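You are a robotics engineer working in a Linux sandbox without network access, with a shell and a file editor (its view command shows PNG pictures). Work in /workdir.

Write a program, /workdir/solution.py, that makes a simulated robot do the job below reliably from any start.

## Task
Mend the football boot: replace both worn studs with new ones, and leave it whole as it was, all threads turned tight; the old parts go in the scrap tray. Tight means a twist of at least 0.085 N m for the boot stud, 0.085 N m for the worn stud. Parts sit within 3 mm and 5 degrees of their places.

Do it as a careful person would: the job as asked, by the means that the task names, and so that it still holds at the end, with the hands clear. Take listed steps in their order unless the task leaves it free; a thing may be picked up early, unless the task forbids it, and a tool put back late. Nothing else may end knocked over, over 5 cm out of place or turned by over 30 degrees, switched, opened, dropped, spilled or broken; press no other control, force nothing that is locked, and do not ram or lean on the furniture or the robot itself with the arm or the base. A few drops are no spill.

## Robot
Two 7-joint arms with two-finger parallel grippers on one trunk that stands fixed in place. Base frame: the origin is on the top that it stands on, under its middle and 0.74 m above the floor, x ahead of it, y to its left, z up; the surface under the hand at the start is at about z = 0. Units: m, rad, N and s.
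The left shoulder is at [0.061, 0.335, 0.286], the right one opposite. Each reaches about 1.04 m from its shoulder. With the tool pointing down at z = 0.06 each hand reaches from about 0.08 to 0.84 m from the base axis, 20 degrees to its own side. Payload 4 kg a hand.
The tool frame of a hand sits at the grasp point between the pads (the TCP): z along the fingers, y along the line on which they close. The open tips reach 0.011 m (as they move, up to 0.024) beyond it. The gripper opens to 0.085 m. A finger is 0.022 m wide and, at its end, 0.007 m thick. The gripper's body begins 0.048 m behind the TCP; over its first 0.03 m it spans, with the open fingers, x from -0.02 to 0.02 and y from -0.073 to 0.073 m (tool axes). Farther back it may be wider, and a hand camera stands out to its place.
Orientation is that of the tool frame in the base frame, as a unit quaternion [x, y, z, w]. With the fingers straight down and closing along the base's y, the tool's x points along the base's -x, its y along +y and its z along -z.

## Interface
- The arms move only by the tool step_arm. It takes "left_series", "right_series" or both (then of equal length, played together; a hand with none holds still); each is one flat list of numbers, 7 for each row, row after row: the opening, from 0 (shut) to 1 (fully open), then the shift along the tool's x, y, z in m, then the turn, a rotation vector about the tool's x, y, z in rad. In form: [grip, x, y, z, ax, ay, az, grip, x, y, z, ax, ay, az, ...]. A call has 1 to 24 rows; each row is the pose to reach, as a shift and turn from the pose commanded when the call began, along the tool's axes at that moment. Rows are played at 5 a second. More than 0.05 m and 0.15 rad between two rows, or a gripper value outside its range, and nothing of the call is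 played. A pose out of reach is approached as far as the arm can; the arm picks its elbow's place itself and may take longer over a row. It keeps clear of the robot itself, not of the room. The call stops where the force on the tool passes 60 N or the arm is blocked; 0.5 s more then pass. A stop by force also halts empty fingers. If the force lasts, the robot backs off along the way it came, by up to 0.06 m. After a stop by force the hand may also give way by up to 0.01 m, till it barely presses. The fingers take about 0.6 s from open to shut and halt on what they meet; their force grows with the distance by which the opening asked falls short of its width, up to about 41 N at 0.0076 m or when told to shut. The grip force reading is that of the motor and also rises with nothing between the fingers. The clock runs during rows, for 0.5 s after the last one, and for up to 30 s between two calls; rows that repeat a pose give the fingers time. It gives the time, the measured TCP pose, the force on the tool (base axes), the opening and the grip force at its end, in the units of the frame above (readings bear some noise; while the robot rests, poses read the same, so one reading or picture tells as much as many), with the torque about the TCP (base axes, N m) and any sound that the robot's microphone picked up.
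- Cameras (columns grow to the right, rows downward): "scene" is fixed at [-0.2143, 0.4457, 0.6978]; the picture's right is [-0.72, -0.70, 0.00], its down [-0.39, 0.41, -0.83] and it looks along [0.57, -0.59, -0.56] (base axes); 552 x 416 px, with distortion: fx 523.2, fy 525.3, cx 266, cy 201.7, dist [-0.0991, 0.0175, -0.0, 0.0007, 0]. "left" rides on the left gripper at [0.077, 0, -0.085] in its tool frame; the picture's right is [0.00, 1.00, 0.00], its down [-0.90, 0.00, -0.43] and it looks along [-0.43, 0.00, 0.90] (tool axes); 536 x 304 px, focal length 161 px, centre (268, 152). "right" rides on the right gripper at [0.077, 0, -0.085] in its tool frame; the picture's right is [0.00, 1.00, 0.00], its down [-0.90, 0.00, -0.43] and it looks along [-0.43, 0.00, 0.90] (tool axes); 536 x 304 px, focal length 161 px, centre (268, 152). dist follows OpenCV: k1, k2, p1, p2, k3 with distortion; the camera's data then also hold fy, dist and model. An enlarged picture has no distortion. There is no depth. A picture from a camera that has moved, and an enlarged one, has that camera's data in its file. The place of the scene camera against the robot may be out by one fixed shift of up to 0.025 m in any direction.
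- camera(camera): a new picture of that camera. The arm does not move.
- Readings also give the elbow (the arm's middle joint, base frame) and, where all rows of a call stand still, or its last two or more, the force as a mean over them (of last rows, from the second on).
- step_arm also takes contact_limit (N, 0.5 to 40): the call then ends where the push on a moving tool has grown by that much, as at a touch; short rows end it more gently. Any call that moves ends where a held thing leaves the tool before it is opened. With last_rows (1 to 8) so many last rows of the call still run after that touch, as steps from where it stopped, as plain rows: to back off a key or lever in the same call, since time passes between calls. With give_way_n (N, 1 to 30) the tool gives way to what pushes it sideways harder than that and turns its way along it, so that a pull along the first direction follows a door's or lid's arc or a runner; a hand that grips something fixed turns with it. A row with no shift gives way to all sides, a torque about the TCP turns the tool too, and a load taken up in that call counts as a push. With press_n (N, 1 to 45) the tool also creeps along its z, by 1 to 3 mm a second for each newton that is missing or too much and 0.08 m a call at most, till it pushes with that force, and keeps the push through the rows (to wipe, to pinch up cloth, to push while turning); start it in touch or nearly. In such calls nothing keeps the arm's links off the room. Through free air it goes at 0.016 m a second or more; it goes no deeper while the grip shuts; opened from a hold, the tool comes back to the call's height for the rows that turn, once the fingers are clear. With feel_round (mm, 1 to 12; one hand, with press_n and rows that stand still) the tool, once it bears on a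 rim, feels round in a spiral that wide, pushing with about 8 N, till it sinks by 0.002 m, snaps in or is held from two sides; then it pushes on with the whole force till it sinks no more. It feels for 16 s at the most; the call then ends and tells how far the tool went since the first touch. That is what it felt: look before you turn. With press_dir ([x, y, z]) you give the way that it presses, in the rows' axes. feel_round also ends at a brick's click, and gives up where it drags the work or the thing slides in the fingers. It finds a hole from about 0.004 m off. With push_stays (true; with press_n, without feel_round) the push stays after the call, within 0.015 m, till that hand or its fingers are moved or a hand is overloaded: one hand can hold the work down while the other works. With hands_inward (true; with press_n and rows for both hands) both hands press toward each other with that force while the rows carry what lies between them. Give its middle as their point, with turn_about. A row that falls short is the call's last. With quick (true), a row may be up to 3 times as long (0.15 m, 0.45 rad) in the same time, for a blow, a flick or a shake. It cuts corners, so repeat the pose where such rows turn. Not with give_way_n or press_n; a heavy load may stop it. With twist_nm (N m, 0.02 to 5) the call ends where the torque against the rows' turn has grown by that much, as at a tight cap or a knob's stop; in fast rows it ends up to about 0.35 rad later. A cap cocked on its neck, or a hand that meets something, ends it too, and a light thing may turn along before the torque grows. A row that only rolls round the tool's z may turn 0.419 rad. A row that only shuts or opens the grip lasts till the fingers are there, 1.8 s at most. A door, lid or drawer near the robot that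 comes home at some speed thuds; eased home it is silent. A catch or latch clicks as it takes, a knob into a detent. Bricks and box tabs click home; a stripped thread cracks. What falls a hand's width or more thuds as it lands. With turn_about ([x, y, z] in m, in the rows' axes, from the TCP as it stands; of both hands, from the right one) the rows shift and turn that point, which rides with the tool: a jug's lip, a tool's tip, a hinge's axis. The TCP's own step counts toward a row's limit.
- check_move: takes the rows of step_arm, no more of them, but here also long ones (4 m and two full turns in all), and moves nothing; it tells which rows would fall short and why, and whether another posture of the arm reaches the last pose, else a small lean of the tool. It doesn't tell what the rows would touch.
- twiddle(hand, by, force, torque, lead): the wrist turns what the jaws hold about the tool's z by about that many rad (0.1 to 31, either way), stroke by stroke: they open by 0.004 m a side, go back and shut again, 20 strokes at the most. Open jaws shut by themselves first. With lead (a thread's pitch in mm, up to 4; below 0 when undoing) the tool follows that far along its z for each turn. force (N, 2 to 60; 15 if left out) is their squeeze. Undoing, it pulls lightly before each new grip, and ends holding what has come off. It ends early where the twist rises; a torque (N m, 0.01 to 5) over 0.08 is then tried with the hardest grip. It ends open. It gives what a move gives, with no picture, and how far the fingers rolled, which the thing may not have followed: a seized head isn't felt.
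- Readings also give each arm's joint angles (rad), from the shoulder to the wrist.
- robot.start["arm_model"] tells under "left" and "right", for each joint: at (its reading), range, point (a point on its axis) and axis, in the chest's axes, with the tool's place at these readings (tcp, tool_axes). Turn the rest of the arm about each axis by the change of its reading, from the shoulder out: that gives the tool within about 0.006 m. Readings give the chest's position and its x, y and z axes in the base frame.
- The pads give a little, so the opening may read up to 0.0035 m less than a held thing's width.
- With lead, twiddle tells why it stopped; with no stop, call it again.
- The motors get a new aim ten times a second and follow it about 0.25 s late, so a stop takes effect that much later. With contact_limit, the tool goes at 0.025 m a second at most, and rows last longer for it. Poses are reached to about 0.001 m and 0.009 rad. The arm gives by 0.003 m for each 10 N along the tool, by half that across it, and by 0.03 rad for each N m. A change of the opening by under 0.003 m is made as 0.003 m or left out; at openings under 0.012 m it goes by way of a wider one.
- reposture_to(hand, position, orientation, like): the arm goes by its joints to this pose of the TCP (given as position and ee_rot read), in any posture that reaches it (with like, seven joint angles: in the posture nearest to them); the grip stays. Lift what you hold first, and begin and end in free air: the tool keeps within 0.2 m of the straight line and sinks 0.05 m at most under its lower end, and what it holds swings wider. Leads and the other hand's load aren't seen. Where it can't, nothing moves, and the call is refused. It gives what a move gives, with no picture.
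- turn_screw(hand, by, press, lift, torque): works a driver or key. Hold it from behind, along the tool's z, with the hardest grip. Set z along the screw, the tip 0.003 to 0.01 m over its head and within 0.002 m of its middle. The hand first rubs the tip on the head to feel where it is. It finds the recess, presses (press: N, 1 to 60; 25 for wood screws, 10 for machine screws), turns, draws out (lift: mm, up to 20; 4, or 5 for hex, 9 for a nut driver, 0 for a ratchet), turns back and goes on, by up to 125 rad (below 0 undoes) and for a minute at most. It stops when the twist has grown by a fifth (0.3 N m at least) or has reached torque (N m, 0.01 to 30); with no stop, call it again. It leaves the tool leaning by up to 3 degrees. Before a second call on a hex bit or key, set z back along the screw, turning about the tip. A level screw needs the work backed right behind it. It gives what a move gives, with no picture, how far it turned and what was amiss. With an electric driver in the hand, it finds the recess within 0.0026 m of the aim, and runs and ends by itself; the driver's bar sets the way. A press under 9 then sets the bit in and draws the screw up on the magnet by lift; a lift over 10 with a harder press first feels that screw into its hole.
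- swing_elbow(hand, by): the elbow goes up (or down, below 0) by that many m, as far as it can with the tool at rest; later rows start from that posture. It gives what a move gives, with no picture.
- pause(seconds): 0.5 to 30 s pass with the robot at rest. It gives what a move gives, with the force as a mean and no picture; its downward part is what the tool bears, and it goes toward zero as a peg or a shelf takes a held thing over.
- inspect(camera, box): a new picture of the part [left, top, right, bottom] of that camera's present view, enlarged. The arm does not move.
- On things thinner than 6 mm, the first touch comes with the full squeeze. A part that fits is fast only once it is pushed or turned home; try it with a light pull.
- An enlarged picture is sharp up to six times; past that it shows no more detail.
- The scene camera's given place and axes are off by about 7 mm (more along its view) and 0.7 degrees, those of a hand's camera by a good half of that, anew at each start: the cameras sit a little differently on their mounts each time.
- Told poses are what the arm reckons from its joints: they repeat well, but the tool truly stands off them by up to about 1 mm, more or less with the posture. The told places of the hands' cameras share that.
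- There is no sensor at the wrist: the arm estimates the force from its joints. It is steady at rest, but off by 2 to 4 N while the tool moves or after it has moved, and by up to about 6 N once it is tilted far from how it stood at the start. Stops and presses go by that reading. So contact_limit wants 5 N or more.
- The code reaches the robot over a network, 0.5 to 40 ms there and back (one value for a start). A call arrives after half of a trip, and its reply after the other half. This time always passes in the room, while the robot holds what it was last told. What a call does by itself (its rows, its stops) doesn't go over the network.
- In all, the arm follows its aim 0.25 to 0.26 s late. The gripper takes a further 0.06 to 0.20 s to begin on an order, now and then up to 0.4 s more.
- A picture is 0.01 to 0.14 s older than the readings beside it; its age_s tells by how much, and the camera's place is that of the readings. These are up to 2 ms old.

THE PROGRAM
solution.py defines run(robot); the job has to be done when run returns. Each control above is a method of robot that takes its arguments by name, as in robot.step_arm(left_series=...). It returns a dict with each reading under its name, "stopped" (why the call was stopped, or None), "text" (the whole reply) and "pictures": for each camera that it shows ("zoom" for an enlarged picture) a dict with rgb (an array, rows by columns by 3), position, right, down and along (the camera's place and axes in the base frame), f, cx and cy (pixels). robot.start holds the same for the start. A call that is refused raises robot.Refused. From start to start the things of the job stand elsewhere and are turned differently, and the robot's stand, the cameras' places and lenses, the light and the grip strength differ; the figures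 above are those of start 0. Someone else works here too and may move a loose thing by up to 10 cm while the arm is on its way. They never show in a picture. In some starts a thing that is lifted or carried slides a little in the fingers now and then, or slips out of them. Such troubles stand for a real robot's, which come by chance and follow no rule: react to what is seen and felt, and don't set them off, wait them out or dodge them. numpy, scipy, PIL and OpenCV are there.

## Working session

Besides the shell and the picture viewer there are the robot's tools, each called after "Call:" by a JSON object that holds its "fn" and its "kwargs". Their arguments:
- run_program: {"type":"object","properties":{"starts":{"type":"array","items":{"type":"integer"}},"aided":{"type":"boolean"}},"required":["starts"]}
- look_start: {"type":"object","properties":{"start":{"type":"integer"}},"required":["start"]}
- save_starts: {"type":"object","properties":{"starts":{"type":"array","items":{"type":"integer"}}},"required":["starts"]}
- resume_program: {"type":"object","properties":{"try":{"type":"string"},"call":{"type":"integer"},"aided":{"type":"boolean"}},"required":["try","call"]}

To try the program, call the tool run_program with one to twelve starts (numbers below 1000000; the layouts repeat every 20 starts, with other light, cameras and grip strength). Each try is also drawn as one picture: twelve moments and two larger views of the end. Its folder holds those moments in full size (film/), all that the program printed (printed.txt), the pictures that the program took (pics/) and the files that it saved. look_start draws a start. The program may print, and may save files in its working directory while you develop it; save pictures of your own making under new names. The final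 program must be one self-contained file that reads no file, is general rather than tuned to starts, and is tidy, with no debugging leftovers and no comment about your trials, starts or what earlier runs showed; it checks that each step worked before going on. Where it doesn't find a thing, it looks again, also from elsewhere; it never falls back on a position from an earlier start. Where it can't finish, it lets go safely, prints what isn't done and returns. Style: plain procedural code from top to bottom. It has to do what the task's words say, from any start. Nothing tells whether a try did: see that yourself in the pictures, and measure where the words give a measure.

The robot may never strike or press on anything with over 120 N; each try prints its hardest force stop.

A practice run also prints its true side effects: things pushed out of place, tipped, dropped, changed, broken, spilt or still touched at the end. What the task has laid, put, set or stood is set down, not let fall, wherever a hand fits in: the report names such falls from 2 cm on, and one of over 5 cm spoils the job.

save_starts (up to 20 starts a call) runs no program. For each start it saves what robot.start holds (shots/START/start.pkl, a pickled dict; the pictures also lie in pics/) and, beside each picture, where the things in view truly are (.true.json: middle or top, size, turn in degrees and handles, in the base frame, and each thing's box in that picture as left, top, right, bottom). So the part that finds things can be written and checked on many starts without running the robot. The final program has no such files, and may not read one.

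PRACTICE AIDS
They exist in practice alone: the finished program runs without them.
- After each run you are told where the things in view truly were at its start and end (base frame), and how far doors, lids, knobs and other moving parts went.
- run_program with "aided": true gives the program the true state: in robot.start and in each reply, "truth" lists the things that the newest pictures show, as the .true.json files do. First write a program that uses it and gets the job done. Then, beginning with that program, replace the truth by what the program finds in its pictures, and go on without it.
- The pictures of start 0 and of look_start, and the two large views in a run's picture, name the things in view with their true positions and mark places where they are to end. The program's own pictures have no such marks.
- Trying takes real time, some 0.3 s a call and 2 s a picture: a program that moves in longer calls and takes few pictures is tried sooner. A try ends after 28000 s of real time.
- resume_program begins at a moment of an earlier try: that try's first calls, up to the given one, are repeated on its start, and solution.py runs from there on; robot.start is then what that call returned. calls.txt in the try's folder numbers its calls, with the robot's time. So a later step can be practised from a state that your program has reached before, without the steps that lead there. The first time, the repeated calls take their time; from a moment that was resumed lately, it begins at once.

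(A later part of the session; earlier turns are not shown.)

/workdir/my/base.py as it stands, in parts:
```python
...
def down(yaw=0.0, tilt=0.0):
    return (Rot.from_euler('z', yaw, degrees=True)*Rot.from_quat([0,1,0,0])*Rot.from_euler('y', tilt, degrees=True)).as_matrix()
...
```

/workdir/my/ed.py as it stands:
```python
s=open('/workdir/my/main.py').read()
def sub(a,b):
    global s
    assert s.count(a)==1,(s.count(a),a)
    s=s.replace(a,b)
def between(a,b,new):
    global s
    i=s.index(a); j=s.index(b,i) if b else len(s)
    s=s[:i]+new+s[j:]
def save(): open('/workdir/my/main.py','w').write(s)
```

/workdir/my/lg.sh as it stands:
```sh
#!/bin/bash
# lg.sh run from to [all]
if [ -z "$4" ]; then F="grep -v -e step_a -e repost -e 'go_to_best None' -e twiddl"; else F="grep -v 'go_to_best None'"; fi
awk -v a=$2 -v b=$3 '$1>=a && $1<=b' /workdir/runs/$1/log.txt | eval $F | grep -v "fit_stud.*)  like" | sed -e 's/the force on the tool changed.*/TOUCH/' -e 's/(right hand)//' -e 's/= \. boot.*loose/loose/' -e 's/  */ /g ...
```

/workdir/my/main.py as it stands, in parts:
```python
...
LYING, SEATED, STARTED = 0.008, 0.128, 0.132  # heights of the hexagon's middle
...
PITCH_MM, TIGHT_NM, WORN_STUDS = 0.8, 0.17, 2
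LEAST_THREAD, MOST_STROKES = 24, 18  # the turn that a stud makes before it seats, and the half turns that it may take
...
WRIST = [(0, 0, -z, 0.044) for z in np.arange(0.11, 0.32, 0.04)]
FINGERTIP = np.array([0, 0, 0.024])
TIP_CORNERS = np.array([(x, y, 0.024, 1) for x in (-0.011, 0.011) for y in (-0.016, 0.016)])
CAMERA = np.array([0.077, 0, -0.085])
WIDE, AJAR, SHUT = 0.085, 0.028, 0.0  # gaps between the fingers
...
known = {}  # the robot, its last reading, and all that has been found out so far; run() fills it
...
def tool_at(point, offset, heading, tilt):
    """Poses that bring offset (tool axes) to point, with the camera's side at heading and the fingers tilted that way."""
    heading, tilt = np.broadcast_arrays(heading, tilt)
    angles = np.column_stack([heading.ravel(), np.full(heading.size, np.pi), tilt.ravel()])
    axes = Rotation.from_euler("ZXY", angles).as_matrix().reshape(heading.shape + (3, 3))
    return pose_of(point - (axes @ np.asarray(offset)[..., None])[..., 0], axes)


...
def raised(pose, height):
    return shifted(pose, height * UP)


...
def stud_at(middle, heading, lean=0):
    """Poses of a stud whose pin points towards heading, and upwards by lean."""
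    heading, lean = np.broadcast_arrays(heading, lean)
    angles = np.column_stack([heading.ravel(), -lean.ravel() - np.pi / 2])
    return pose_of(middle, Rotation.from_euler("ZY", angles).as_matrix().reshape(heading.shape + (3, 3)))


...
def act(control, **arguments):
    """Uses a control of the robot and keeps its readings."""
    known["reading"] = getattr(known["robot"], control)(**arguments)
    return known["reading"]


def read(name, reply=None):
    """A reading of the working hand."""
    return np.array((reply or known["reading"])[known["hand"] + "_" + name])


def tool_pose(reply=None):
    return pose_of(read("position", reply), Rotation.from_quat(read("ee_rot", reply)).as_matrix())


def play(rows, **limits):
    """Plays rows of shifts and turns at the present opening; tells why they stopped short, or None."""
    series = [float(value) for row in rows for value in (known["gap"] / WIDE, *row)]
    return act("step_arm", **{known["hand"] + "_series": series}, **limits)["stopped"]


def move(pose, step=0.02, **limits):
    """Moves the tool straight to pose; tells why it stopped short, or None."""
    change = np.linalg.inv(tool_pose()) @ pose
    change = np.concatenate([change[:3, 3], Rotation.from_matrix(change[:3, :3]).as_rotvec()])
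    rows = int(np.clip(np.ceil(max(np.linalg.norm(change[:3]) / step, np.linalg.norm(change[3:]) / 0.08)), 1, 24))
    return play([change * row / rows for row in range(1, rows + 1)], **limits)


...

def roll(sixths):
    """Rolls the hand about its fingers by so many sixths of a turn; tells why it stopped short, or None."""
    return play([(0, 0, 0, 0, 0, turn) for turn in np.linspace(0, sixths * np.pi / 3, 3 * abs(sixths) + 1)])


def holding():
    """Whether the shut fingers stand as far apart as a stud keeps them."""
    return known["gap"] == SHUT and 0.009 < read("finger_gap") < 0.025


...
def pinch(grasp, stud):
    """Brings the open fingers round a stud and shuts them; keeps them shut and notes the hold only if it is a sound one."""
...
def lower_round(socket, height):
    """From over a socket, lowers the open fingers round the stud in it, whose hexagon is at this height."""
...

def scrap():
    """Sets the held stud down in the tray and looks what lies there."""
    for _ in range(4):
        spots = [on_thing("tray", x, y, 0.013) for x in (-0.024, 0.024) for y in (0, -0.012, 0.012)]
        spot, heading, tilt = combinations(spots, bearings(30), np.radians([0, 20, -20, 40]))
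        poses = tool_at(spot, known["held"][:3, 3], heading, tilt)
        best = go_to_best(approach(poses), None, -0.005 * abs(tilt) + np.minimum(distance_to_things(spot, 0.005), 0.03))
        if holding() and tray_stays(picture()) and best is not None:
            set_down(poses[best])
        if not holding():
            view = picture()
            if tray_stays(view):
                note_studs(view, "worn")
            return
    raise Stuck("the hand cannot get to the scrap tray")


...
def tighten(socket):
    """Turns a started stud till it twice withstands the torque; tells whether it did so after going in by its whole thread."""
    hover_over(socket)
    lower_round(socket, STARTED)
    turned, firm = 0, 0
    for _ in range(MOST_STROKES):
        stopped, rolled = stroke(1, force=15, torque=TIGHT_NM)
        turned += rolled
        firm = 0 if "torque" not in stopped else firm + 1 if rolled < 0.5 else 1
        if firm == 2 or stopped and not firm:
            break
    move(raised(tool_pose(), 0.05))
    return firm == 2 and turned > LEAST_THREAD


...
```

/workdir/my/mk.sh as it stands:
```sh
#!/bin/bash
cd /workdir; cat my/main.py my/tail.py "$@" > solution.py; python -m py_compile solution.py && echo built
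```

```bash
cd /workdir; cat > my/sum.sh <<'E'
for r in runs/$1_*; do echo "$r tighten:$(grep -c '< tighten = True' $r/log.txt)/$(grep -c '< tighten' $r/log.txt) thread:$(grep -c '< start_thread = True' $r/log.txt)/$(grep -c '< start_thread' $r/log.txt) lay:$(grep -c '> lay_in' $r/log.txt) pinch:$(grep -c '< pinch.*held' $r/log.txt)/$(grep -c '< pinch' $r/log.txt) drag:$(grep -c '> drag' $r/log.txt) surveys:$(grep -c '> survey' $r/log.txt) sounds:$(grep -ci -e sound -e heard -e thud -e crack $r/log.txt) refused:$(grep -c REFUSED $r/log.txt) printed:$(wc -c < $r/printed.txt)"; done
E
bash my/sum.sh 038; for s in 5011 6013; do echo == $s; grep -e '< pinch' -e '> drag' -e '< drag' -e '< lay_in' -e '< start_thread' -e '< tighten' -e '> survey' -e '> take' runs/038_start$s/log.txt | sed 's/  */ /g' | cut -c1-90; done; head -5 runs/038_start5011/calls.txt | cut -c1-200
```

```text
runs/038_start10018 tighten:2/2 thread:2/2 lay:4 pinch:6/6 drag:0 surveys:3 sounds:0 refused:0 printed:0
runs/038_start1005 tighten:2/2 thread:2/2 lay:3 pinch:5/5 drag:0 surveys:3 sounds:0 refused:0 printed:0
runs/038_start2006 tighten:2/2 thread:2/2 lay:4 pinch:6/6 drag:0 surveys:3 sounds:0 refused:0 printed:0
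runs/038_start3009 tighten:2/2 thread:2/2 lay:3 pinch:5/5 drag:0 surveys:3 sounds:0 refused:0 printed:0
runs/038_start4010 tighten:2/2 thread:2/2 lay:4 pinch:6/6 drag:0 surveys:3 sounds:0 refused:0 printed:0
runs/038_start5011 tighten:2/2 thread:2/2 lay:7 pinch:9/10 drag:1 surveys:4 sounds:0 refused:0 printed:0
runs/038_start6013 tighten:2/3 thread:3/3 lay:4 pinch:6/6 drag:0 surveys:4 sounds:0 refused:1 printed:0
runs/038_start7014 tighten:2/2 thread:2/2 lay:3 pinch:5/5 drag:0 surveys:3 sounds:0 refused:0 printed:0
runs/038_start8015 tighten:2/2 thread:2/2 lay:7 pinch:9/9 drag:0 surveys:3 sounds:0 refused:0 printed:0
runs/038_start9017 tighten:2/2 thread:2/2 lay:3 pinch:5/5 drag:0 surveys:4 sounds:0 refused:0 printed:0
== 5011
 2 4 > survey .
103 445 > survey . new 0.025
117 470 > take P(243.5 -110.7 8.0 h-140 l-0) new
128 493 < pinch = None held P(-1.3 0.0 20.4 h-90 l-0)
137 518 < lay_in_the_open = P(260.0 -270.0 8.0 h180 l-0) 
138 518 > take P(256.5 -268.4 8.0 h150 l-0) new
147 540 < pinch = None held P(4.2 0.0 20.3 h0 l28)
155 568 < lay_in_the_open = P(380.0 -300.0 8.0 h120 l-50) 
156 568 > take P(386.6 -310.1 8.0 h122 l12) new
164 585 < pinch = None held P(0.9 -0.0 18.9 h0 l-17)
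172 608 < lay_in_the_open = P(440.0 -240.0 8.0 h140 l-0) 
173 608 > take P(440.9 -239.8 8.0 h140 l-0) new
181 625 < pinch = None held P(-4.0 -0.0 18.0 h-0 l5)
189 653 < lay_in_the_open = P(440.0 -360.0 8.0 h80 l-50) 
190 653 > take P(439.9 -359.4 8.0 h80 l-54) new
199 673 < pinch = None held P(2.8 -0.0 20.4 h1 l74)
211 698 < start_thread = True 
238 850 < tighten = True 
238 850 > survey . new 0.025
252 874 > take P(236.2 56.9 8.0 h80 l-54) new
257 892 > take P(236.5 56.5 8.0 h44 l-54) new
265 907 > take P(238.1 61.5 8.0 h108 l12) new
272 922 < pinch = None 
275 926 > drag P(237.5 61.8 8.0 h108 l12)
282 950 < drag = True 
282 950 > survey . new 0.025
295 971 > take P(221.2 35.2 8.0 h130 l12) new
306 995 < pinch = None held P(-3.4 0.0 20.6 h-179 l-28)
314 1020 < lay_in_the_open = P(140.0 150.0 8.0 h180 l30) 
315 1020 > take P(133.3 151.6 8.0 h180 l12) new
323 1035 < pinch = None held P(5.1 -0.0 17.9 h180 l-7)
331 1060 < lay_in_the_open = P(380.0 210.0 8.0 h140 l-0) 
332 1060 > take P(378.9 211.6 8.0 h140 l-0) new
340 1076 < pinch = None held P(-0.8 0.0 20.4 h180 l25)
348 1102 < lay_in_the_open = P(410.0 180.0 8.0 h120 l-50) 
349 1102 > take P(408.9 181.5 8.0 h118 l-54) new
358 1120 < pinch = None held P(-7.5 -0.0 20.0 h180 l89)
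374 1152 < start_thread = True 
401 1299 < tighten = True 
== 6013
 2 3 > survey .
104 478 > survey . new 0.025
120 504 > take P(247.9 -124.4 8.0 h172 l-0) new
131 530 < pinch = None held P(4.5 -0.0 19.5 h-180 l-30)
140 555 < lay_in_the_open = P(290.0 -330.0 8.0 h100 l-0) 
141 555 > take P(291.2 -330.1 8.0 h110 l-0) new
150 573 < pinch = None held P(0.6 -0.0 20.3 h-0 l25)
158 600 < lay_in_the_open = P(380.0 -360.0 8.0 h100 l-50) 
159 600 > take P(380.9 -359.8 8.0 h98 l-54) new
168 629 < pinch = None held P(-3.0 -0.0 20.8 h180 l84)
180 652 < start_thread = True 
207 816 < tighten = False 
238 990 < lay_in_the_open = P(440.0 180.0 8.0 h100 l-50) 
238 990 > survey . new 0.025
257 1016 > take P(438.3 176.5 8.0 h76 l-54) new
266 1037 < pinch = None held P(1.0 -0.0 20.3 h-3 l79)
277 1058 < start_thread = True 
304 1210 < tighten = True 
304 1210 > survey . new 0.025
320 1235 > take P(388.5 -177.4 8.0 h78 l-0) new
330 1258 < pinch = None held P(4.8 0.0 19.1 h0 l40)
349 1298 < lay_in_the_open = P(380.0 -270.0 8.0 h-60 l-50) 
350 1298 > take P(381.8 -271.9 8.0 h-62 l-54) new
358 1326 < pinch = None held P(-3.0 0.0 20.3 h178 l84)
369 1359 < start_thread = True 
396 1508 < tighten = True 
1 2.6 s reposture_to
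2 3.7 s step_arm
3 6.0 s reposture_to
4 8.2 s reposture_to
5 8.2 s camera
```

```bash
cd /workdir; W=170 my/lg.sh 038_start6013 176 212 all | grep -v "go_to_best"; echo; for r in runs/03[78]_*; do awk '/> tighten/{t=0;on=1} on&&/twiddl/{for(i=1;i<=NF;i++) if($i ~ /^el/) t+=$(i-1)} /< tighten/{printf "%.1f ", t; on=0}' $r/log.txt; done
```

```text
176 645 - step_a 331.0 -31.6 152.8 g18.4 F [-2.5, 1.0, -1.5] stopped in row 7 : TOUCH
177 648 - step_a 330.2 -27.1 151.1 g18.4 F [-1.0, 1.0, 4.3] 
178 650 - step_a 330.3 -27.1 151.1 g18.4 F [-1.8, 1.3, 0.9] stopped in row 7 : TOUCH
179 651 - step_a 331.5 -28.6 151.2 g28.0 F [-1.3, -0.3, 1.3] 
180 652 - step_a 330.9 -29.0 192.0 g28.0 F [-1.0, -0.2, -0.7] 
180 652 < start_thread = True 
180 652 > tighten [0.3355 -0.0300 0.1280]
181 653 - repost 335.4 -29.5 200.0 g28.0 F [-1.4, -1.4, -0.8] 
182 654 - step_a 335.3 -30.6 173.8 g28.0 F [-1.3, 1.4, 1.0] 
183 656 - step_a 335.5 -30.2 156.1 g28.0 F [-1.6, -0.6, 1.5] 
184 657 - step_a 335.5 -29.5 153.8 g28.0 F [-1.8, -0.1, 0.9] 
185 658 - step_a 335.3 -29.5 153.5 g28.0 F [-1.1, -0.7, 0.4] 
186 668 - twiddl 334.8 -27.7 153.4 g27.5 F [0.4, -0.2, 0.6] 3.142 el0.60 
187 671 - step_a 335.9 -28.3 153.6 g27.5 F [-1.9, -0.3, -1.3] 
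188 680 - twiddl 335.3 -30.2 153.0 g27.5 F [-0.2, 0.4, -1.1] 3.142 el0.67 
189 683 - step_a 335.5 -30.1 153.3 g27.5 F [-0.3, 2.5, 0.7] 
190 692 - twiddl 334.5 -27.5 152.9 g27.5 F [-0.7, 0.6, 0.0] 3.142 el0.67 
191 695 - step_a 334.2 -27.2 153.2 g27.5 F [-0.6, 2.1, 0.7] 
192 705 - twiddl 335.4 -30.5 152.7 g27.5 F [-0.1, 0.2, 1.9] 3.142 el0.67 
193 708 - step_a 335.9 -30.0 153.3 g27.5 F [-0.2, 0.7, 0.1] 
194 717 - twiddl 334.2 -27.0 153.2 g26.4 F [-0.1, -0.1, -0.7] 3.142 el0.67 
195 720 - step_a 333.8 -26.9 152.7 g26.4 F [-0.9, 0.1, 2.2] 
196 730 - twiddl 335.3 -30.3 152.8 g26.4 F [-1.3, 0.6, 1.5] 3.142 el0.67 
197 733 - step_a 335.5 -29.8 153.2 g26.4 F [-0.5, -0.7, -0.7] 
198 742 - twiddl 334.4 -26.8 153.0 g26.9 F [-1.0, -1.0, 1.2] 3.142 el0.67 
199 745 - step_a 335.6 -27.3 153.9 g26.9 F [-1.2, 0.7, 1.0] 
200 755 - twiddl 334.8 -30.0 152.8 g25.6 F [-0.4, 0.7, -0.9] 3.142 el0.67 
201 758 - step_a 334.9 -30.0 152.8 g28.5 F [-0.7, 0.2, 1.2] 
202 767 - twiddl 334.8 -27.9 154.8 g22.4 F [0.2, 0.6, 0.8] 3.142 el0.67 
203 771 - step_a 334.9 -27.4 154.3 g28.5 F [-1.8, 0.4, 0.4] 
204 786 - twiddl 334.8 -29.2 156.0 g22.4 F [0.6, 0.4, 0.7] 2.077 el0.62 the twist at the wrist rose to the torque asked for
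205 789 - step_a 334.4 -29.5 156.5 g28.5 F [-0.8, 0.0, 1.1] 
206 814 - twiddl 335.0 -28.9 162.4 g11.5 F [-1.1, -0.7, 0.6] 1.117 el0.53 the grip shut on nothing
207 816 - step_a 335.3 -28.7 213.3 g28.5 F [-1.7, -0.4, 0.3] 
207 816 < tighten = False 
207 816 > unscrew [0.3355 -0.0300 0.1280]
208 817 - step_a 335.0 -29.7 168.7 g28.5 F [-1.5, -0.2, 0.0] 
209 818 - step_a 335.4 -30.1 152.8 g28.5 F [-0.5, 0.8, 0.9] 
210 820 - step_a 335.7 -30.1 149.7 g28.5 F [-1.9, 0.0, 1.8] 
211 822 - step_a 335.8 -30.3 149.5 g28.5 F [0.8, 0.5, -0.8] 
212 833 - twiddl 335.1 -28.7 150.0 g27.5 F [-0.7, -1.7, -0.2] -3.142 el0.64 

30.8 30.4 30.0 30.8 30.8 30.9 30.4 31.2 30.0 30.7 30.8 30.4 30.0 30.8 30.0 30.0 30.4 30.0 30.1 30.0 30.0 30.4 30.4 30.8 30.8 30.8 30.5 30.9 30.4 30.8 30.8 30.4 31.5 30.4 30.8 30.5 30.8 30.4 30.0 30.8 30.8 
```

```bash
cd /workdir; for w in tighten unscrew; do echo $w; for r in runs/038_*; do awk -v w=$w '$0 ~ "> "w {on=1} on&&/twiddl/{printf "%.1f/%s ", $7, substr($8,2,2)} $0 ~ "< "w {print ""; on=0}' $r/log.txt; done; done; grep -n "def lower_round" -A32 my/main.py
```

```text
tighten
153.3/26 153.2/26 153.1/25 152.3/25 152.4/24 152.0/24 151.7/24 151.6/24 151.3/24 151.3/24 151.5/25 
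153.0/24 153.0/24 153.0/24 152.3/24 151.7/24 151.6/24 151.6/24 150.7/24 150.5/24 150.7/24 150.2/24 
153.2/24 152.9/24 153.3/24 153.1/24 152.4/24 152.6/24 152.6/24 151.8/24 152.5/24 151.8/24 151.5/24 
153.1/24 153.0/24 153.0/24 152.5/24 151.9/24 151.9/24 151.4/24 150.9/24 150.8/24 150.7/24 150.9/25 
153.7/24 153.0/24 152.8/24 152.0/24 152.0/24 152.0/24 151.2/24 150.7/24 150.5/24 150.0/24 150.4/24 
154.1/24 153.7/24 153.6/24 153.3/24 153.5/24 153.6/24 153.6/24 154.0/24 153.2/24 153.9/24 156.2/22 
154.2/24 153.3/24 153.1/24 153.3/24 152.8/24 152.6/24 152.0/24 152.2/24 152.5/24 152.9/25 155.4/22 
153.0/27 153.1/27 153.0/27 152.6/27 152.3/27 151.4/27 151.3/27 151.3/27 150.6/26 150.2/26 150.3/26 150.2/24 
153.8/24 153.4/24 153.8/24 152.9/24 152.8/24 152.7/24 152.2/24 152.0/24 151.6/24 150.7/24 150.8/24 
153.4/27 152.9/26 152.7/24 153.1/24 152.9/24 151.7/24 151.4/24 151.4/24 151.1/24 151.6/24 151.7/24 
152.7/24 152.9/24 152.6/24 152.1/24 151.6/24 151.1/24 151.1/24 150.6/24 150.0/24 149.9/24 149.8/24 
154.1/24 153.8/24 153.6/24 153.8/24 153.4/24 153.8/24 152.7/24 153.3/24 152.9/24 152.2/24 152.2/24 
153.4/27 153.0/27 152.9/27 152.7/27 153.2/26 152.8/26 153.0/26 152.8/25 154.8/22 156.0/22 162.4/11 
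153.4/24 152.7/24 152.3/24 152.5/24 152.6/24 151.9/24 151.4/24 151.7/24 150.9/24 150.3/24 150.5/24 
153.3/24 153.0/24 153.0/24 151.7/24 151.8/24 151.5/24 151.2/24 150.4/24 150.7/24 150.2/24 150.7/25 
154.0/24 153.9/24 153.6/24 153.3/24 152.5/24 152.9/24 153.7/24 152.8/24 153.0/24 152.9/23 156.1/23 
153.1/24 153.4/24 153.8/24 152.7/24 152.8/24 152.4/24 152.5/24 151.6/24 152.3/24 151.2/24 150.8/24 
154.2/24 153.8/24 153.4/24 153.3/24 152.8/24 152.4/24 151.5/24 151.6/24 151.4/24 151.5/24 151.6/25 
153.8/26 153.4/26 152.8/26 152.4/26 151.9/26 152.0/24 151.5/24 151.1/24 150.4/24 150.7/24 150.6/25 
153.3/25 153.0/24 152.9/24 153.4/24 152.7/24 152.6/24 152.4/24 152.1/24 151.4/24 151.0/24 150.3/25 
152.9/26 152.5/24 152.2/24 152.0/24 152.2/24 151.1/24 151.0/24 151.1/24 150.2/24 150.3/24 150.0/25 
unscrew
149.8/24 150.3/24 150.4/24 151.0/24 151.0/24 151.2/24 151.4/24 151.8/24 152.0/24 152.7/24 158.2/15 
150.6/26 150.6/24 150.6/24 150.9/24 151.7/24 152.3/24 152.6/24 152.9/24 153.1/24 153.6/24 159.8/15 
150.1/27 150.4/27 150.7/27 151.4/27 152.4/27 152.6/27 152.9/27 153.6/27 154.0/27 160.0/18 
149.4/24 150.6/24 151.1/24 152.0/24 152.3/24 152.9/24 153.2/24 154.3/24 154.2/24 154.4/24 159.5/16 
150.1/26 150.7/24 151.2/24 151.6/24 151.8/24 152.4/24 152.5/24 153.0/24 153.0/24 158.5/16 
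150.4/24 151.1/24 151.8/24 151.7/24 152.1/24 153.0/24 152.9/24 153.5/24 153.7/24 159.8/16 
150.8/26 150.6/24 151.1/24 151.4/24 151.9/24 152.5/24 153.0/24 153.3/24 153.3/24 153.2/24 158.1/16 
149.8/27 149.6/27 150.2/27 150.3/27 150.3/27 150.7/27 151.2/27 151.5/27 151.9/27 157.7/18 
149.9/26 150.2/24 150.8/24 150.9/24 151.7/24 151.8/24 151.8/24 152.1/24 152.5/24 153.5/24 159.9/15 
149.8/25 149.8/24 150.6/24 150.8/24 150.8/24 151.2/24 151.7/24 152.1/24 152.2/24 152.4/24 158.1/15 
149.9/24 150.4/24 150.9/24 151.6/24 151.7/24 152.8/24 153.3/24 153.6/24 154.0/24 154.2/24 160.6/16 
150.5/25 151.1/24 151.9/24 152.3/24 152.7/24 153.0/24 153.4/24 153.7/24 154.0/24 160.1/16 
149.5/26 149.6/24 150.0/24 150.5/24 150.5/24 150.8/24 150.5/24 150.0/24 150.9/24 150.9/24 156.5/16 
149.9/26 149.7/24 149.6/24 149.7/24 150.1/24 150.3/24 150.6/24 150.3/24 150.4/24 150.6/24 156.4/16 
150.0/27 150.2/27 150.8/27 151.3/27 151.2/27 151.4/27 151.5/27 152.0/27 152.1/26 158.1/16 
150.0/26 150.5/24 151.3/24 151.2/24 152.0/24 152.5/24 152.8/24 153.4/24 154.3/24 154.4/24 160.9/16 
150.3/26 150.6/24 151.5/24 152.2/24 152.6/24 153.1/24 153.3/24 153.7/24 153.8/24 154.7/24 162.2/16 
150.0/26 150.4/24 150.7/24 151.4/24 152.4/24 152.4/24 153.5/24 154.2/24 155.3/24 155.8/24 162.0/16 
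149.5/26 149.7/24 150.4/24 151.2/24 152.2/24 152.9/24 153.7/24 154.0/24 154.5/24 161.4/16 
149.9/27 150.1/27 150.1/28 151.0/27 151.1/28 151.5/28 151.7/28 151.8/28 151.6/28 157.2/18 
150.4/26 150.9/24 151.3/24 151.3/24 151.9/24 152.1/24 152.3/24 152.7/24 153.1/24 159.1/15 
849:def lower_round(socket, height):
850-    """From over a socket, lowers the open fingers round the stud in it, whose hexagon is at this height."""
851-    middle, heading = np.array([*socket[:2], height]), np.arctan2(*tool_pose()[1::-1, 0])
852-    grip = tool_at(middle, FINGERTIP - 0.0025 * UP, heading, 0)
853-    move(raised(grip, 0.02))
854-    move(raised(grip, 0.003), 0.004, contact_limit=8)
855-    move(grip, 0.001, contact_limit=8)
856-    known["held"] = np.linalg.inv(tool_pose()) @ stud_at(middle, heading, -np.pi / 2)
857-
858-
859-def stroke(way, **how):
860-    """Gives the stud between the open fingers half a turn in (way 1) or out (-1); gives why that ended early, and the turn.
861-
862-    The hand first rolls back so that the wrist works in the middle of its range; at its ends the elbow would swing down.
863-    """
864-    stopped = roll(round((read("joint angles")[6] - 1.4 * way) / (np.pi / 3)))
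865-    if stopped:
866-        return stopped, 0
867-    reply = act("twiddle", hand="right", by=way * np.pi, lead=way * PITCH_MM, **how)
868-    return reply["stopped"] or "", reply["fingers rolled"]
869-
870-
871-def unscrew(socket):
872-    """From over a socket, turns the stud out of it and lifts it off; tells whether it is in the hand."""
873-    lower_round(socket, SEATED)
874-    for _ in range(MOST_STROKES):
875-        stopped, _ = stroke(-1, force=45)
876-        if stopped:
877-            break
878-    if "come off" in stopped:
879-        known["gap"] = SHUT
880-    move(raised(tool_pose(), 0.05), 0.004, contact_limit=15)
881-    return holding()
```

```bash
cd /workdir; cp my/main.py my/main_v7.py; python3 - <<'E'
exec(open('my/ed.py').read())
sub('''FINGERTIP = np.array([0, 0, 0.024])
''','''FINGERTIP = np.array([0, 0, 0.024])
TURNING_GRIP = np.array([0, 0, 0.0215])  # where the hexagon's middle lies between the fingers while a stud is turned
''')
between('def roll(sixths):','def holding():','''def roll(sixths, sink=0.0):
    """Rolls the hand by so many sixths of a turn, then sinks it along its fingers; tells why it stopped short, or None."""
    turns = np.linspace(0, sixths * np.pi / 3, 3 * abs(sixths) + 1)
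    return play([(0, 0, 0, 0, 0, turn) for turn in turns] + [(0, 0, sink, 0, 0, turns[-1])])


''')
between('def lower_round(socket, height):','def scrap():','''def lower_round(socket):
    """From over a socket, lowers the open fingers round the stud in it."""
    heading = np.arctan2(*tool_pose()[1::-1, 0])
    grip = tool_at(socket, TURNING_GRIP, heading, 0)
    move(raised(grip, 0.02))
    move(raised(grip, 0.003), 0.004, contact_limit=8)
    move(grip, 0.001, contact_limit=8)
    known["held"] = np.linalg.inv(tool_pose()) @ stud_at(socket, heading, -np.pi / 2)


def stroke(way, height, **how):
    """Grips the stud at this height and gives it half a turn in (way 1) or out (-1); gives why that ended early, and the turn.

    The hand first rolls back so that the wrist works in the middle of its range; at its ends the elbow would swing down.
    """
    sink = np.clip((tool_pose() @ [*TURNING_GRIP, 1])[2] - height, -0.003, 0.003)
    stopped = roll(round((read("joint angles")[6] - 1.4 * way) / (np.pi / 3)), sink)
    if stopped:
        return stopped, 0
    reply = act("twiddle", hand="right", by=way * np.pi, lead=way * PITCH_MM, **how)
    return reply["stopped"] or "", reply["fingers rolled"]


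def unscrew(socket):
    """From over a socket, turns the stud out of it and lifts it off; tells whether it is in the hand."""
    lower_round(socket)
    for height in np.minimum(SEATED + np.arange(MOST_STROKES) * PITCH_MM / 2000, STARTED):
        stopped, _ = stroke(-1, height, force=45)
        if stopped:
            break
    if "come off" in stopped:
        known["gap"] = SHUT
    move(raised(tool_pose(), 0.05), 0.004, contact_limit=15)
    return holding()


''')
sub('lower_round(socket, STARTED)','lower_round(socket)')
sub('stroke(1, force=15, torque=TIGHT_NM)','stroke(1, SEATED + 0.001, force=15, torque=TIGHT_NM)')
save()
E
cat my/resume.py; grep -n "sockets\"\] =\|socket\[:2\] =" my/main.py; awk 'length>128{print NR": "$0}' my/main.py
```

```text
def resume(robot, run, k):
    start = _pickle.load(open(f"/workdir/runs/{run}/start.pkl", "rb"))
    known.clear(); known.update(_pickle.load(open(f"/workdir/runs/{run}/{k}.pkl", "rb")))
    if "mounts" in known: known["mount"] = known.pop("mounts")["right"]
    p = _Proxy(robot); p.start = start; known["robot"] = p
    act("pause", seconds=0.5)
909:    socket[:2] = stud[:2, 3]
991:    known["sockets"] = [on_thing("boot", *socket, SEATED) for socket in worn_first]
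994:    known["sockets"] = [on_thing("boot", *socket, SEATED) for socket in worn_first]
```

```bash
cd /workdir; my/mk.sh
```

```text
built
```

Call:
{"fn": "run_program", "kwargs": {"starts": [2006,3009,6013,7014], "aided": false}}

```text
start 2006: the program ran to its end; ended at 1227 s after 352 calls; force stops 0; side effects: none; picture: runs/039_start2006/film.png
truly, at the start (base frame, m): boot stud middle [0.334, -0.058, 0.008], turned -67.0 degrees; boot stud middle [0.322, 0.204, 0.13], turned 180.0 degrees; boot stud middle [0.274, 0.072, 0.13], turned 180.0 degrees; boot stud middle [0.197, 0.053, 0.008], turned 45.0 degrees; boot stud middle [0.273, 0.019, 0.13], turned 180.0 degrees; boot stud middle [0.331, 0.019, 0.13], turned 180.0 degrees; worn stud middle [0.283, 0.204, 0.127], turned 180.0 degrees; worn stud middle [0.335, 0.072, 0.127], turned 180.0 degrees; scrap tin top [0.406, 0.252, 0.004], turned -80.0 degrees; stud holder middle [0.294, -0.032, 0.011], turned -54.0 degrees; stud chart middle [0.614, -0.013, 0.133], turned -89.0 degrees; scrap tray middle [0.406, 0.252, 0.014], turned -80.0 degrees
truly, at the end (base frame, m): boot stud middle [0.283, 0.204, 0.13], turned 138.0 degrees; boot stud middle [0.322, 0.204, 0.13], turned 180.0 degrees; boot stud middle [0.274, 0.072, 0.13], turned 180.0 degrees; boot stud middle [0.335, 0.072, 0.13], turned 119.0 degrees; boot stud middle [0.273, 0.019, 0.13], turned 180.0 degrees; boot stud middle [0.331, 0.019, 0.13], turned 180.0 degrees; worn stud middle [0.391, 0.271, 0.013], turned 1.0 degrees; worn stud middle [0.402, 0.224, 0.013], turned 30.0 degrees; scrap tin top [0.406, 0.252, 0.004], turned -80.0 degrees; scrap tray middle [0.406, 0.252, 0.014], turned -80.0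 degrees; stud holder middle [0.294, -0.032, 0.011], turned -54.0 degrees; stud chart middle [0.614, -0.013, 0.133], turned -89.0 degrees

start 3009: the program ran to its end; ended at 1073 s after 289 calls; force stops 0; side effects: none; picture: runs/039_start3009/film.png
truly, at the start (base frame, m): boot stud middle [0.385, -0.154, 0.008], turned 31.0 degrees; boot stud middle [0.322, 0.154, 0.13], turned 180.0 degrees; boot stud middle [0.274, 0.022, 0.13], turned 180.0 degrees; boot stud middle [0.232, 0.124, 0.008], turned 81.0 degrees; boot stud middle [0.273, -0.031, 0.13], turned 180.0 degrees; boot stud middle [0.331, -0.031, 0.13], turned 180.0 degrees; worn stud middle [0.283, 0.154, 0.127], turned 180.0 degrees; worn stud middle [0.335, 0.022, 0.127], turned 180.0 degrees; scrap tin top [0.275, 0.295, 0.004], turned -90.0 degrees; stud chart middle [0.581, -0.049, 0.133], turned -100.0 degrees; scrap tray middle [0.275, 0.295, 0.014], turned -90.0 degrees; stud holder middle [0.285, -0.165, 0.011], turned -90.0 degrees
truly, at the end (base frame, m): boot stud middle [0.335, 0.022, 0.13], turned 167.0 degrees; boot stud middle [0.322, 0.154, 0.13], turned 180.0 degrees; boot stud middle [0.274, 0.022, 0.13], turned 180.0 degrees; boot stud middle [0.283, 0.154, 0.13], turned 122.0 degrees; boot stud middle [0.273, -0.031, 0.13], turned 180.0 degrees; boot stud middle [0.331, -0.031, 0.13], turned 180.0 degrees; worn stud middle [0.269, 0.316, 0.013], turned 0.0 degrees; worn stud middle [0.266, 0.268, 0.013], turned 60.0 degrees; scrap tin top [0.275, 0.295, 0.004], turned -90.0 degrees; scrap tray middle [0.275, 0.295, 0.014], turned -90.0 degrees; stud chart middle [0.581, -0.049, 0.133], turned -100.0 degrees; stud holder middle [0.285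, -0.165, 0.011], turned -90.0 degrees

start 6013: the program ran to its end; ended at 1096 s after 300 calls; force stops 0; side effects: none; picture: runs/039_start6013/film.png
truly, at the start (base frame, m): boot stud middle [0.387, -0.178, 0.008], turned -13.0 degrees; boot stud middle [0.322, 0.104, 0.13], turned 180.0 degrees; boot stud middle [0.274, -0.028, 0.13], turned 180.0 degrees; boot stud middle [0.25, -0.122, 0.008], turned 81.0 degrees; boot stud middle [0.273, -0.081, 0.13], turned 180.0 degrees; boot stud middle [0.331, -0.081, 0.13], turned 180.0 degrees; worn stud middle [0.283, 0.104, 0.127], turned 180.0 degrees; worn stud middle [0.335, -0.028, 0.127], turned 180.0 degrees; scrap tin top [0.318, 0.198, 0.004], turned 1.0 degrees; stud chart middle [0.581, -0.102, 0.133], turned -100.0 degrees; scrap tray middle [0.318, 0.198, 0.014], turned 1.0 degrees; stud holder middle [0.285, -0.215, 0.011], turned -90.0 degrees
truly, at the end (base frame, m): boot stud middle [0.283, 0.104, 0.13], turned 110.0 degrees; boot stud middle [0.322, 0.104, 0.13], turned 180.0 degrees; boot stud middle [0.274, -0.028, 0.13], turned 180.0 degrees; boot stud middle [0.335, -0.028, 0.13], turned 116.0 degrees; boot stud middle [0.273, -0.081, 0.13], turned 180.0 degrees; boot stud middle [0.331, -0.081, 0.13], turned 180.0 degrees; worn stud middle [0.345, 0.209, 0.013], turned 0.0 degrees; worn stud middle [0.296, 0.198, 0.013], turned 30.0 degrees; scrap tin top [0.318, 0.198, 0.004], turned 1.0 degrees; scrap tray middle [0.318, 0.198, 0.014], turned 1.0 degrees; stud chart middle [0.581, -0.102, 0.133], turned -100.0 degrees; stud holder middle [0.285, -0.215, 0.011], turned -90.0 degrees

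start 7014: the program ran to its end; ended at 1058 s after 289 calls; force stops 0; side effects: none; picture: runs/039_start7014/film.png
truly, at the start (base frame, m): boot stud middle [0.189, 0.081, 0.008], turned 88.0 degrees; boot stud middle [0.322, 0.154, 0.13], turned 180.0 degrees; boot stud middle [0.274, 0.022, 0.13], turned 180.0 degrees; boot stud middle [0.416, 0.045, 0.008], turned 27.0 degrees; boot stud middle [0.273, -0.031, 0.13], turned 180.0 degrees; boot stud middle [0.331, -0.031, 0.13], turned 180.0 degrees; worn stud middle [0.283, 0.154, 0.127], turned 180.0 degrees; worn stud middle [0.335, 0.022, 0.127], turned 180.0 degrees; scrap tin top [0.275, 0.295, 0.004], turned -90.0 degrees; stud chart middle [0.626, 0.032, 0.133], turned -87.0 degrees; stud holder middle [0.285, -0.165, 0.011], turned -90.0 degrees; scrap tray middle [0.275, 0.295, 0.014], turned -90.0 degrees
truly, at the end (base frame, m): boot stud middle [0.335, 0.022, 0.13], turned 32.0 degrees; boot stud middle [0.322, 0.154, 0.13], turned 180.0 degrees; boot stud middle [0.274, 0.022, 0.13], turned 180.0 degrees; boot stud middle [0.283, 0.154, 0.13], turned 146.0 degrees; boot stud middle [0.273, -0.031, 0.13], turned 180.0 degrees; boot stud middle [0.331, -0.031, 0.13], turned 180.0 degrees; worn stud middle [0.267, 0.314, 0.013], turned -30.0 degrees; worn stud middle [0.265, 0.267, 0.013], turned 0.0 degrees; scrap tin top [0.275, 0.295, 0.004], turned -90.0 degrees; scrap tray middle [0.275, 0.295, 0.014], turned -90.0 degrees; stud chart middle [0.626, 0.032, 0.133], turned -87.0 degrees; stud holder middle [0.285, -0.165, 0.011], turned -90.0 degrees
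```

```bash
cd /workdir; bash my/sum.sh 039; for w in tighten unscrew; do echo $w; for r in runs/039_*; do awk -v w=$w '$0 ~ "> "w {on=1} on&&/twiddl/{printf "%.1f/%s ", $7, substr($8,2,2)} $0 ~ "< "w {print ""; on=0}' $r/log.txt; done; done; for r in runs/039_*; do awk '/> tighten/{t=0;on=1} on&&/twiddl/{for(i=1;i<=NF;i++) if($i ~ /^el/) {t+=$(i-1); l=$(i-1)}} /< tighten/{printf "%.1f(%s) ", t, l; on=0}' $r/log.txt; done; echo; grep -h twiddl runs/039_*/log.txt | grep torque | sed 's/  */ /g' | cut -c1-80
```

```text
runs/039_start2006 tighten:2/2 thread:2/2 lay:6 pinch:8/8 drag:0 surveys:3 sounds:0 refused:0 printed:0
runs/039_start3009 tighten:2/2 thread:2/2 lay:3 pinch:5/5 drag:0 surveys:3 sounds:0 refused:0 printed:0
runs/039_start6013 tighten:2/2 thread:2/2 lay:3 pinch:5/5 drag:0 surveys:3 sounds:0 refused:1 printed:0
runs/039_start7014 tighten:2/2 thread:2/2 lay:3 pinch:5/5 drag:0 surveys:3 sounds:0 refused:0 printed:0
tighten
149.3/27 149.9/27 150.7/26 150.5/24 150.2/24 150.1/24 150.3/24 150.0/24 150.1/24 150.7/24 150.6/24 
149.6/26 150.3/24 150.2/24 150.2/24 150.0/24 150.6/24 149.9/24 150.6/24 149.8/24 150.6/24 150.2/24 
150.0/24 150.8/24 149.6/24 150.4/24 150.3/24 150.1/24 149.9/24 150.8/24 149.6/24 150.3/24 150.5/24 
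150.4/27 150.0/27 150.5/27 149.7/27 150.0/27 150.8/27 149.7/27 150.6/27 150.1/27 150.1/26 150.2/27 150.8/26 
150.1/27 150.3/27 150.6/27 150.2/27 150.0/26 149.6/24 150.2/24 150.5/24 149.6/24 150.9/24 150.0/24 
150.7/24 150.3/24 149.9/24 150.1/24 150.9/24 150.3/24 150.4/24 150.3/24 150.6/24 150.4/24 150.8/25 
150.3/27 150.7/27 150.3/27 150.8/27 150.5/27 150.4/27 150.1/26 150.1/24 150.3/24 150.0/24 151.3/24 
151.4/24 150.5/24 150.1/24 150.0/24 150.1/24 150.0/24 150.4/24 149.7/24 151.2/24 149.8/24 150.7/24 
unscrew
150.2/26 150.7/24 150.5/24 150.8/24 151.6/24 151.7/24 152.5/24 152.2/24 153.4/24 154.0/24 159.1/16 
149.9/26 150.8/24 150.4/24 151.3/24 151.3/24 151.6/24 152.1/24 152.8/24 153.1/24 153.5/24 159.5/16 
149.8/26 150.6/24 150.5/24 151.4/24 150.9/24 151.6/24 151.8/24 152.7/24 153.2/24 152.8/24 159.0/16 
150.3/26 150.2/24 150.6/24 150.8/24 151.6/24 151.5/24 152.2/24 152.6/24 153.0/24 153.4/24 160.2/16 
149.3/26 150.3/24 150.0/24 151.1/24 151.3/24 151.3/24 152.0/24 152.2/24 152.3/24 153.5/24 159.7/16 
150.3/26 150.2/24 150.4/24 150.6/24 150.7/24 151.6/24 152.2/24 152.2/24 152.8/24 153.2/24 159.3/16 
150.1/26 150.2/24 151.1/24 151.3/24 152.2/24 151.7/24 153.0/24 152.7/24 153.2/24 154.0/24 158.9/16 
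149.5/26 150.1/24 150.7/24 151.2/24 151.2/24 152.1/24 151.9/24 152.8/24 153.4/24 153.6/24 159.3/16 
30.0(0.017) 30.8(0.017) 30.4(0.017) 31.3(0.384) 30.8(0.035) 30.0(0.0) 30.0(0.017) 30.4(0.035) 
243 878 - twiddl 335.2 72.5 150.7 g24.8 F [-0.5, 0.2, -0.5] 1.658 el0.57 the twi
245 890 - twiddl 334.9 72.7 150.6 g24.8 F [0.6, 0.6, 0.5] 0.017 el0.49 the twist
348 1207 - twiddl 283.5 203.9 150.6 g24.8 F [0.7, 1.0, -0.5] 2.496 el0.53 the tw
350 1221 - twiddl 283.3 204.0 150.2 g24.8 F [0.2, 0.3, 0.1] 0.017 el0.47 the twi
181 721 - twiddl 334.8 22.7 150.3 g24.9 F [2.3, -0.4, -0.1] 2.094 el0.61 the twi
183 734 - twiddl 334.5 22.7 150.5 g24.9 F [1.2, -0.1, 0.3] 0.017 el0.50 the twis
283 1038 - twiddl 282.5 154.2 150.1 g26.8 F [0.1, -0.1, -0.5] 2.077 el0.54 the t
285 1053 - twiddl 282.3 154.7 150.2 g27.5 F [0.3, -1.2, -0.2] 0.541 el0.51 the t
287 1067 - twiddl 281.9 154.7 150.8 g26.8 F [0.1, -0.8, 0.1] 0.384 el0.49 the tw
204 778 - twiddl 334.9 -29.1 150.9 g24.8 F [-2.6, 0.8, 1.1] 2.513 el0.63 the twi
206 792 - twiddl 334.2 -28.7 150.0 g24.8 F [-0.2, -0.1, 1.4] 0.035 el0.53 the tw
295 1078 - twiddl 283.4 103.2 150.4 g24.8 F [-0.7, 0.7, -0.7] 1.676 el0.54 the t
297 1090 - twiddl 283.0 103.4 150.8 g25.3 F [-1.4, -0.1, 1.6] 0.0 el0.47 the twi
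203 768 - twiddl 335.3 21.7 150.0 g24.8 F [1.1, 2.5, 0.0] 1.658 el0.58 the twist
205 782 - twiddl 335.3 22.3 151.3 g24.8 F [1.3, 2.0, 0.8] 0.017 el0.48 the twist
285 1038 - twiddl 283.7 153.7 149.8 g24.8 F [0.3, 1.0, -0.1] 2.077 el0.54 the tw
287 1052 - twiddl 283.1 154.2 150.7 g24.8 F [-0.6, 0.5, 0.1] 0.035 el0.47 the tw
```

```bash
cd /workdir; cp my/main.py solution.py; python -m py_compile solution.py && echo ok; grep -n -e "open(" -e pickle -e truth -e "print(" -e "import " solution.py; grep -n "#" solution.py | cut -c1-170; sed -n '/^def find_boot/,$p' solution.py
```

```text
ok
6:import itertools
8:import cv2
9:import numpy as np
10:from scipy.optimize import least_squares, minimize
11:from scipy.spatial.transform import Rotation
770:def lay_in_the_open():
805:            laid = lay_in_the_open()
975:            lay_in_the_open()
1022:        print(f"Not done, as {trouble}: {WORN_STUDS - scrapped()} worn stud(s) not seen in the tray,",
1026:            lay_in_the_open()
1029:        print("The hand is not clear:", trouble)
15:# A stud is a pin, a hexagon and a cone: (from, to, radius, radius, sides) along its axis, from the hexagon's middle.
19:LYING, SEATED, STARTED = 0.008, 0.128, 0.132  # heights of the hexagon's middle
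20:LEANS = np.radians([0, 12, -54, -90, 90])  # how far the pin points up in the ways that a stud can rest
21:PROPPED = np.radians(-50)  # set down like this, a stud rests on its pin and can be taken along its axis
23:LEAST_THREAD, MOST_STROKES = 24, 18  # the turn that a stud makes before it seats, and the half turns that it may take
25:# Solids are upright prisms in their thing's own axes: (x, y, half length, half width, corner radius, bottom, top).
37:# Solids in the base frame: the bench with what borders it, the robot's body, and where the chart may be till it is seen.
45:PARKING = [0, -0.2, 0, 0.9, 0, 0.9]  # joint angles of the parked arm
46:BENCH = (0.0, -0.46), (0.78, 0.46)  # corners of the area that is searched
48:# Tints are (log red/green, log blue/green, log green), each less that of the bench's paint: (lowest, highest).
52:# Each thing: the solids that give its outline, the height of that outline, its tint, and its further solids.
56:# The hand as balls (x, y, z, radius) in the tool's axes; the y of a finger's balls counts from its pad.
64:TURNING_GRIP = np.array([0, 0, 0.0215])  # where the hexagon's middle lies between the fingers while a stud is turned
67:WIDE, AJAR, SHUT = 0.085, 0.028, 0.0  # gaps between the fingers
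68:# What is left unused at the low and the high end of each joint's range; the wrist bends one way only.
70:STAND_OFF = np.linspace(0.1, 0, 5)  # how far back along the fingers the steps of an approach lie
72:# Poses from which the bench is surveyed: (TCP, heading and tilt in degrees).
78:known = {}  # the robot, its last reading, and all that has been found out so far; run() fills it
85:# ---------------------------------------------------------------- poses and the arm's model
172:# ---------------------------------------------------------------- room to move
273:# ---------------------------------------------------------------- moving
358:# ---------------------------------------------------------------- seeing
521:    # Bright faces mirror the bench, so a clear outline needs less of the right tint.
627:# ---------------------------------------------------------------- handling
681:    # The pads have turned the stud to lie along them or, where they stay wide apart, across.
def find_boot():
    """Finds the things on the bench and the boot's sockets, those that look worn first, and settles the camera's mount."""
    def wear(socket):
        return sum(likeness_at(view, on_thing("boot", *socket, SEATED), "worn") for view in views)

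    for lookouts in (LOOKOUTS, OTHER_LOOKOUTS, LOOKOUTS):
        views = survey(lookouts)
        if {"boot", "tray"} <= set(known["places"]):
            break
    else:
        raise Stuck("the boot and the scrap tray cannot be found")
    worn_first = sorted(SOCKETS, key=wear, reverse=True)
    known["sockets"] = [on_thing("boot", *socket, SEATED) for socket in worn_first]
    refine_mount(known["sockets"][0], "worn")
    note_things(views, THINGS)
    known["sockets"] = [on_thing("boot", *socket, SEATED) for socket in worn_first]


def mend():
    """Parks the left arm, scraps the worn studs and fits the new ones."""
    swing(np.append(PARKING, read("joint angles")[6]))
    known["hand"] = "right"
    move(raised(tool_pose(), max(0, 0.38 - tool_pose()[2, 3])))
    find_boot()
    empty = []
    for socket in known["sockets"]:
        if len(empty) < WORN_STUDS and discard(socket):
            empty.append(socket)
    for socket in empty:
        renew(socket)
        known["fitted"] += 1
    if len(empty) < WORN_STUDS:
        raise Stuck("a worn stud cannot be found on the boot")


def run(robot):
    """Does the job or prints what is left of it, and ends with the hand empty and clear."""
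    known.clear()
    known.update(robot=robot, hand="left", reading=robot.start, gap=WIDE, places={}, sockets=[],
                 loose={"new": [], "worn": []}, failed=[], laid=[], removed=0, fitted=0)
    try:
        mend()
    except (Stuck, robot.Refused) as trouble:
        print(f"Not done, as {trouble}: {WORN_STUDS - scrapped()} worn stud(s) not seen in the tray,",
              f"{WORN_STUDS - known['fitted']} new stud(s) not fitted.")
    try:
        if holding():
            lay_in_the_open()
        move(raised(tool_pose(), 0.1), contact_limit=15)
    except (Stuck, robot.Refused) as trouble:
        print("The hand is not clear:", trouble)
```

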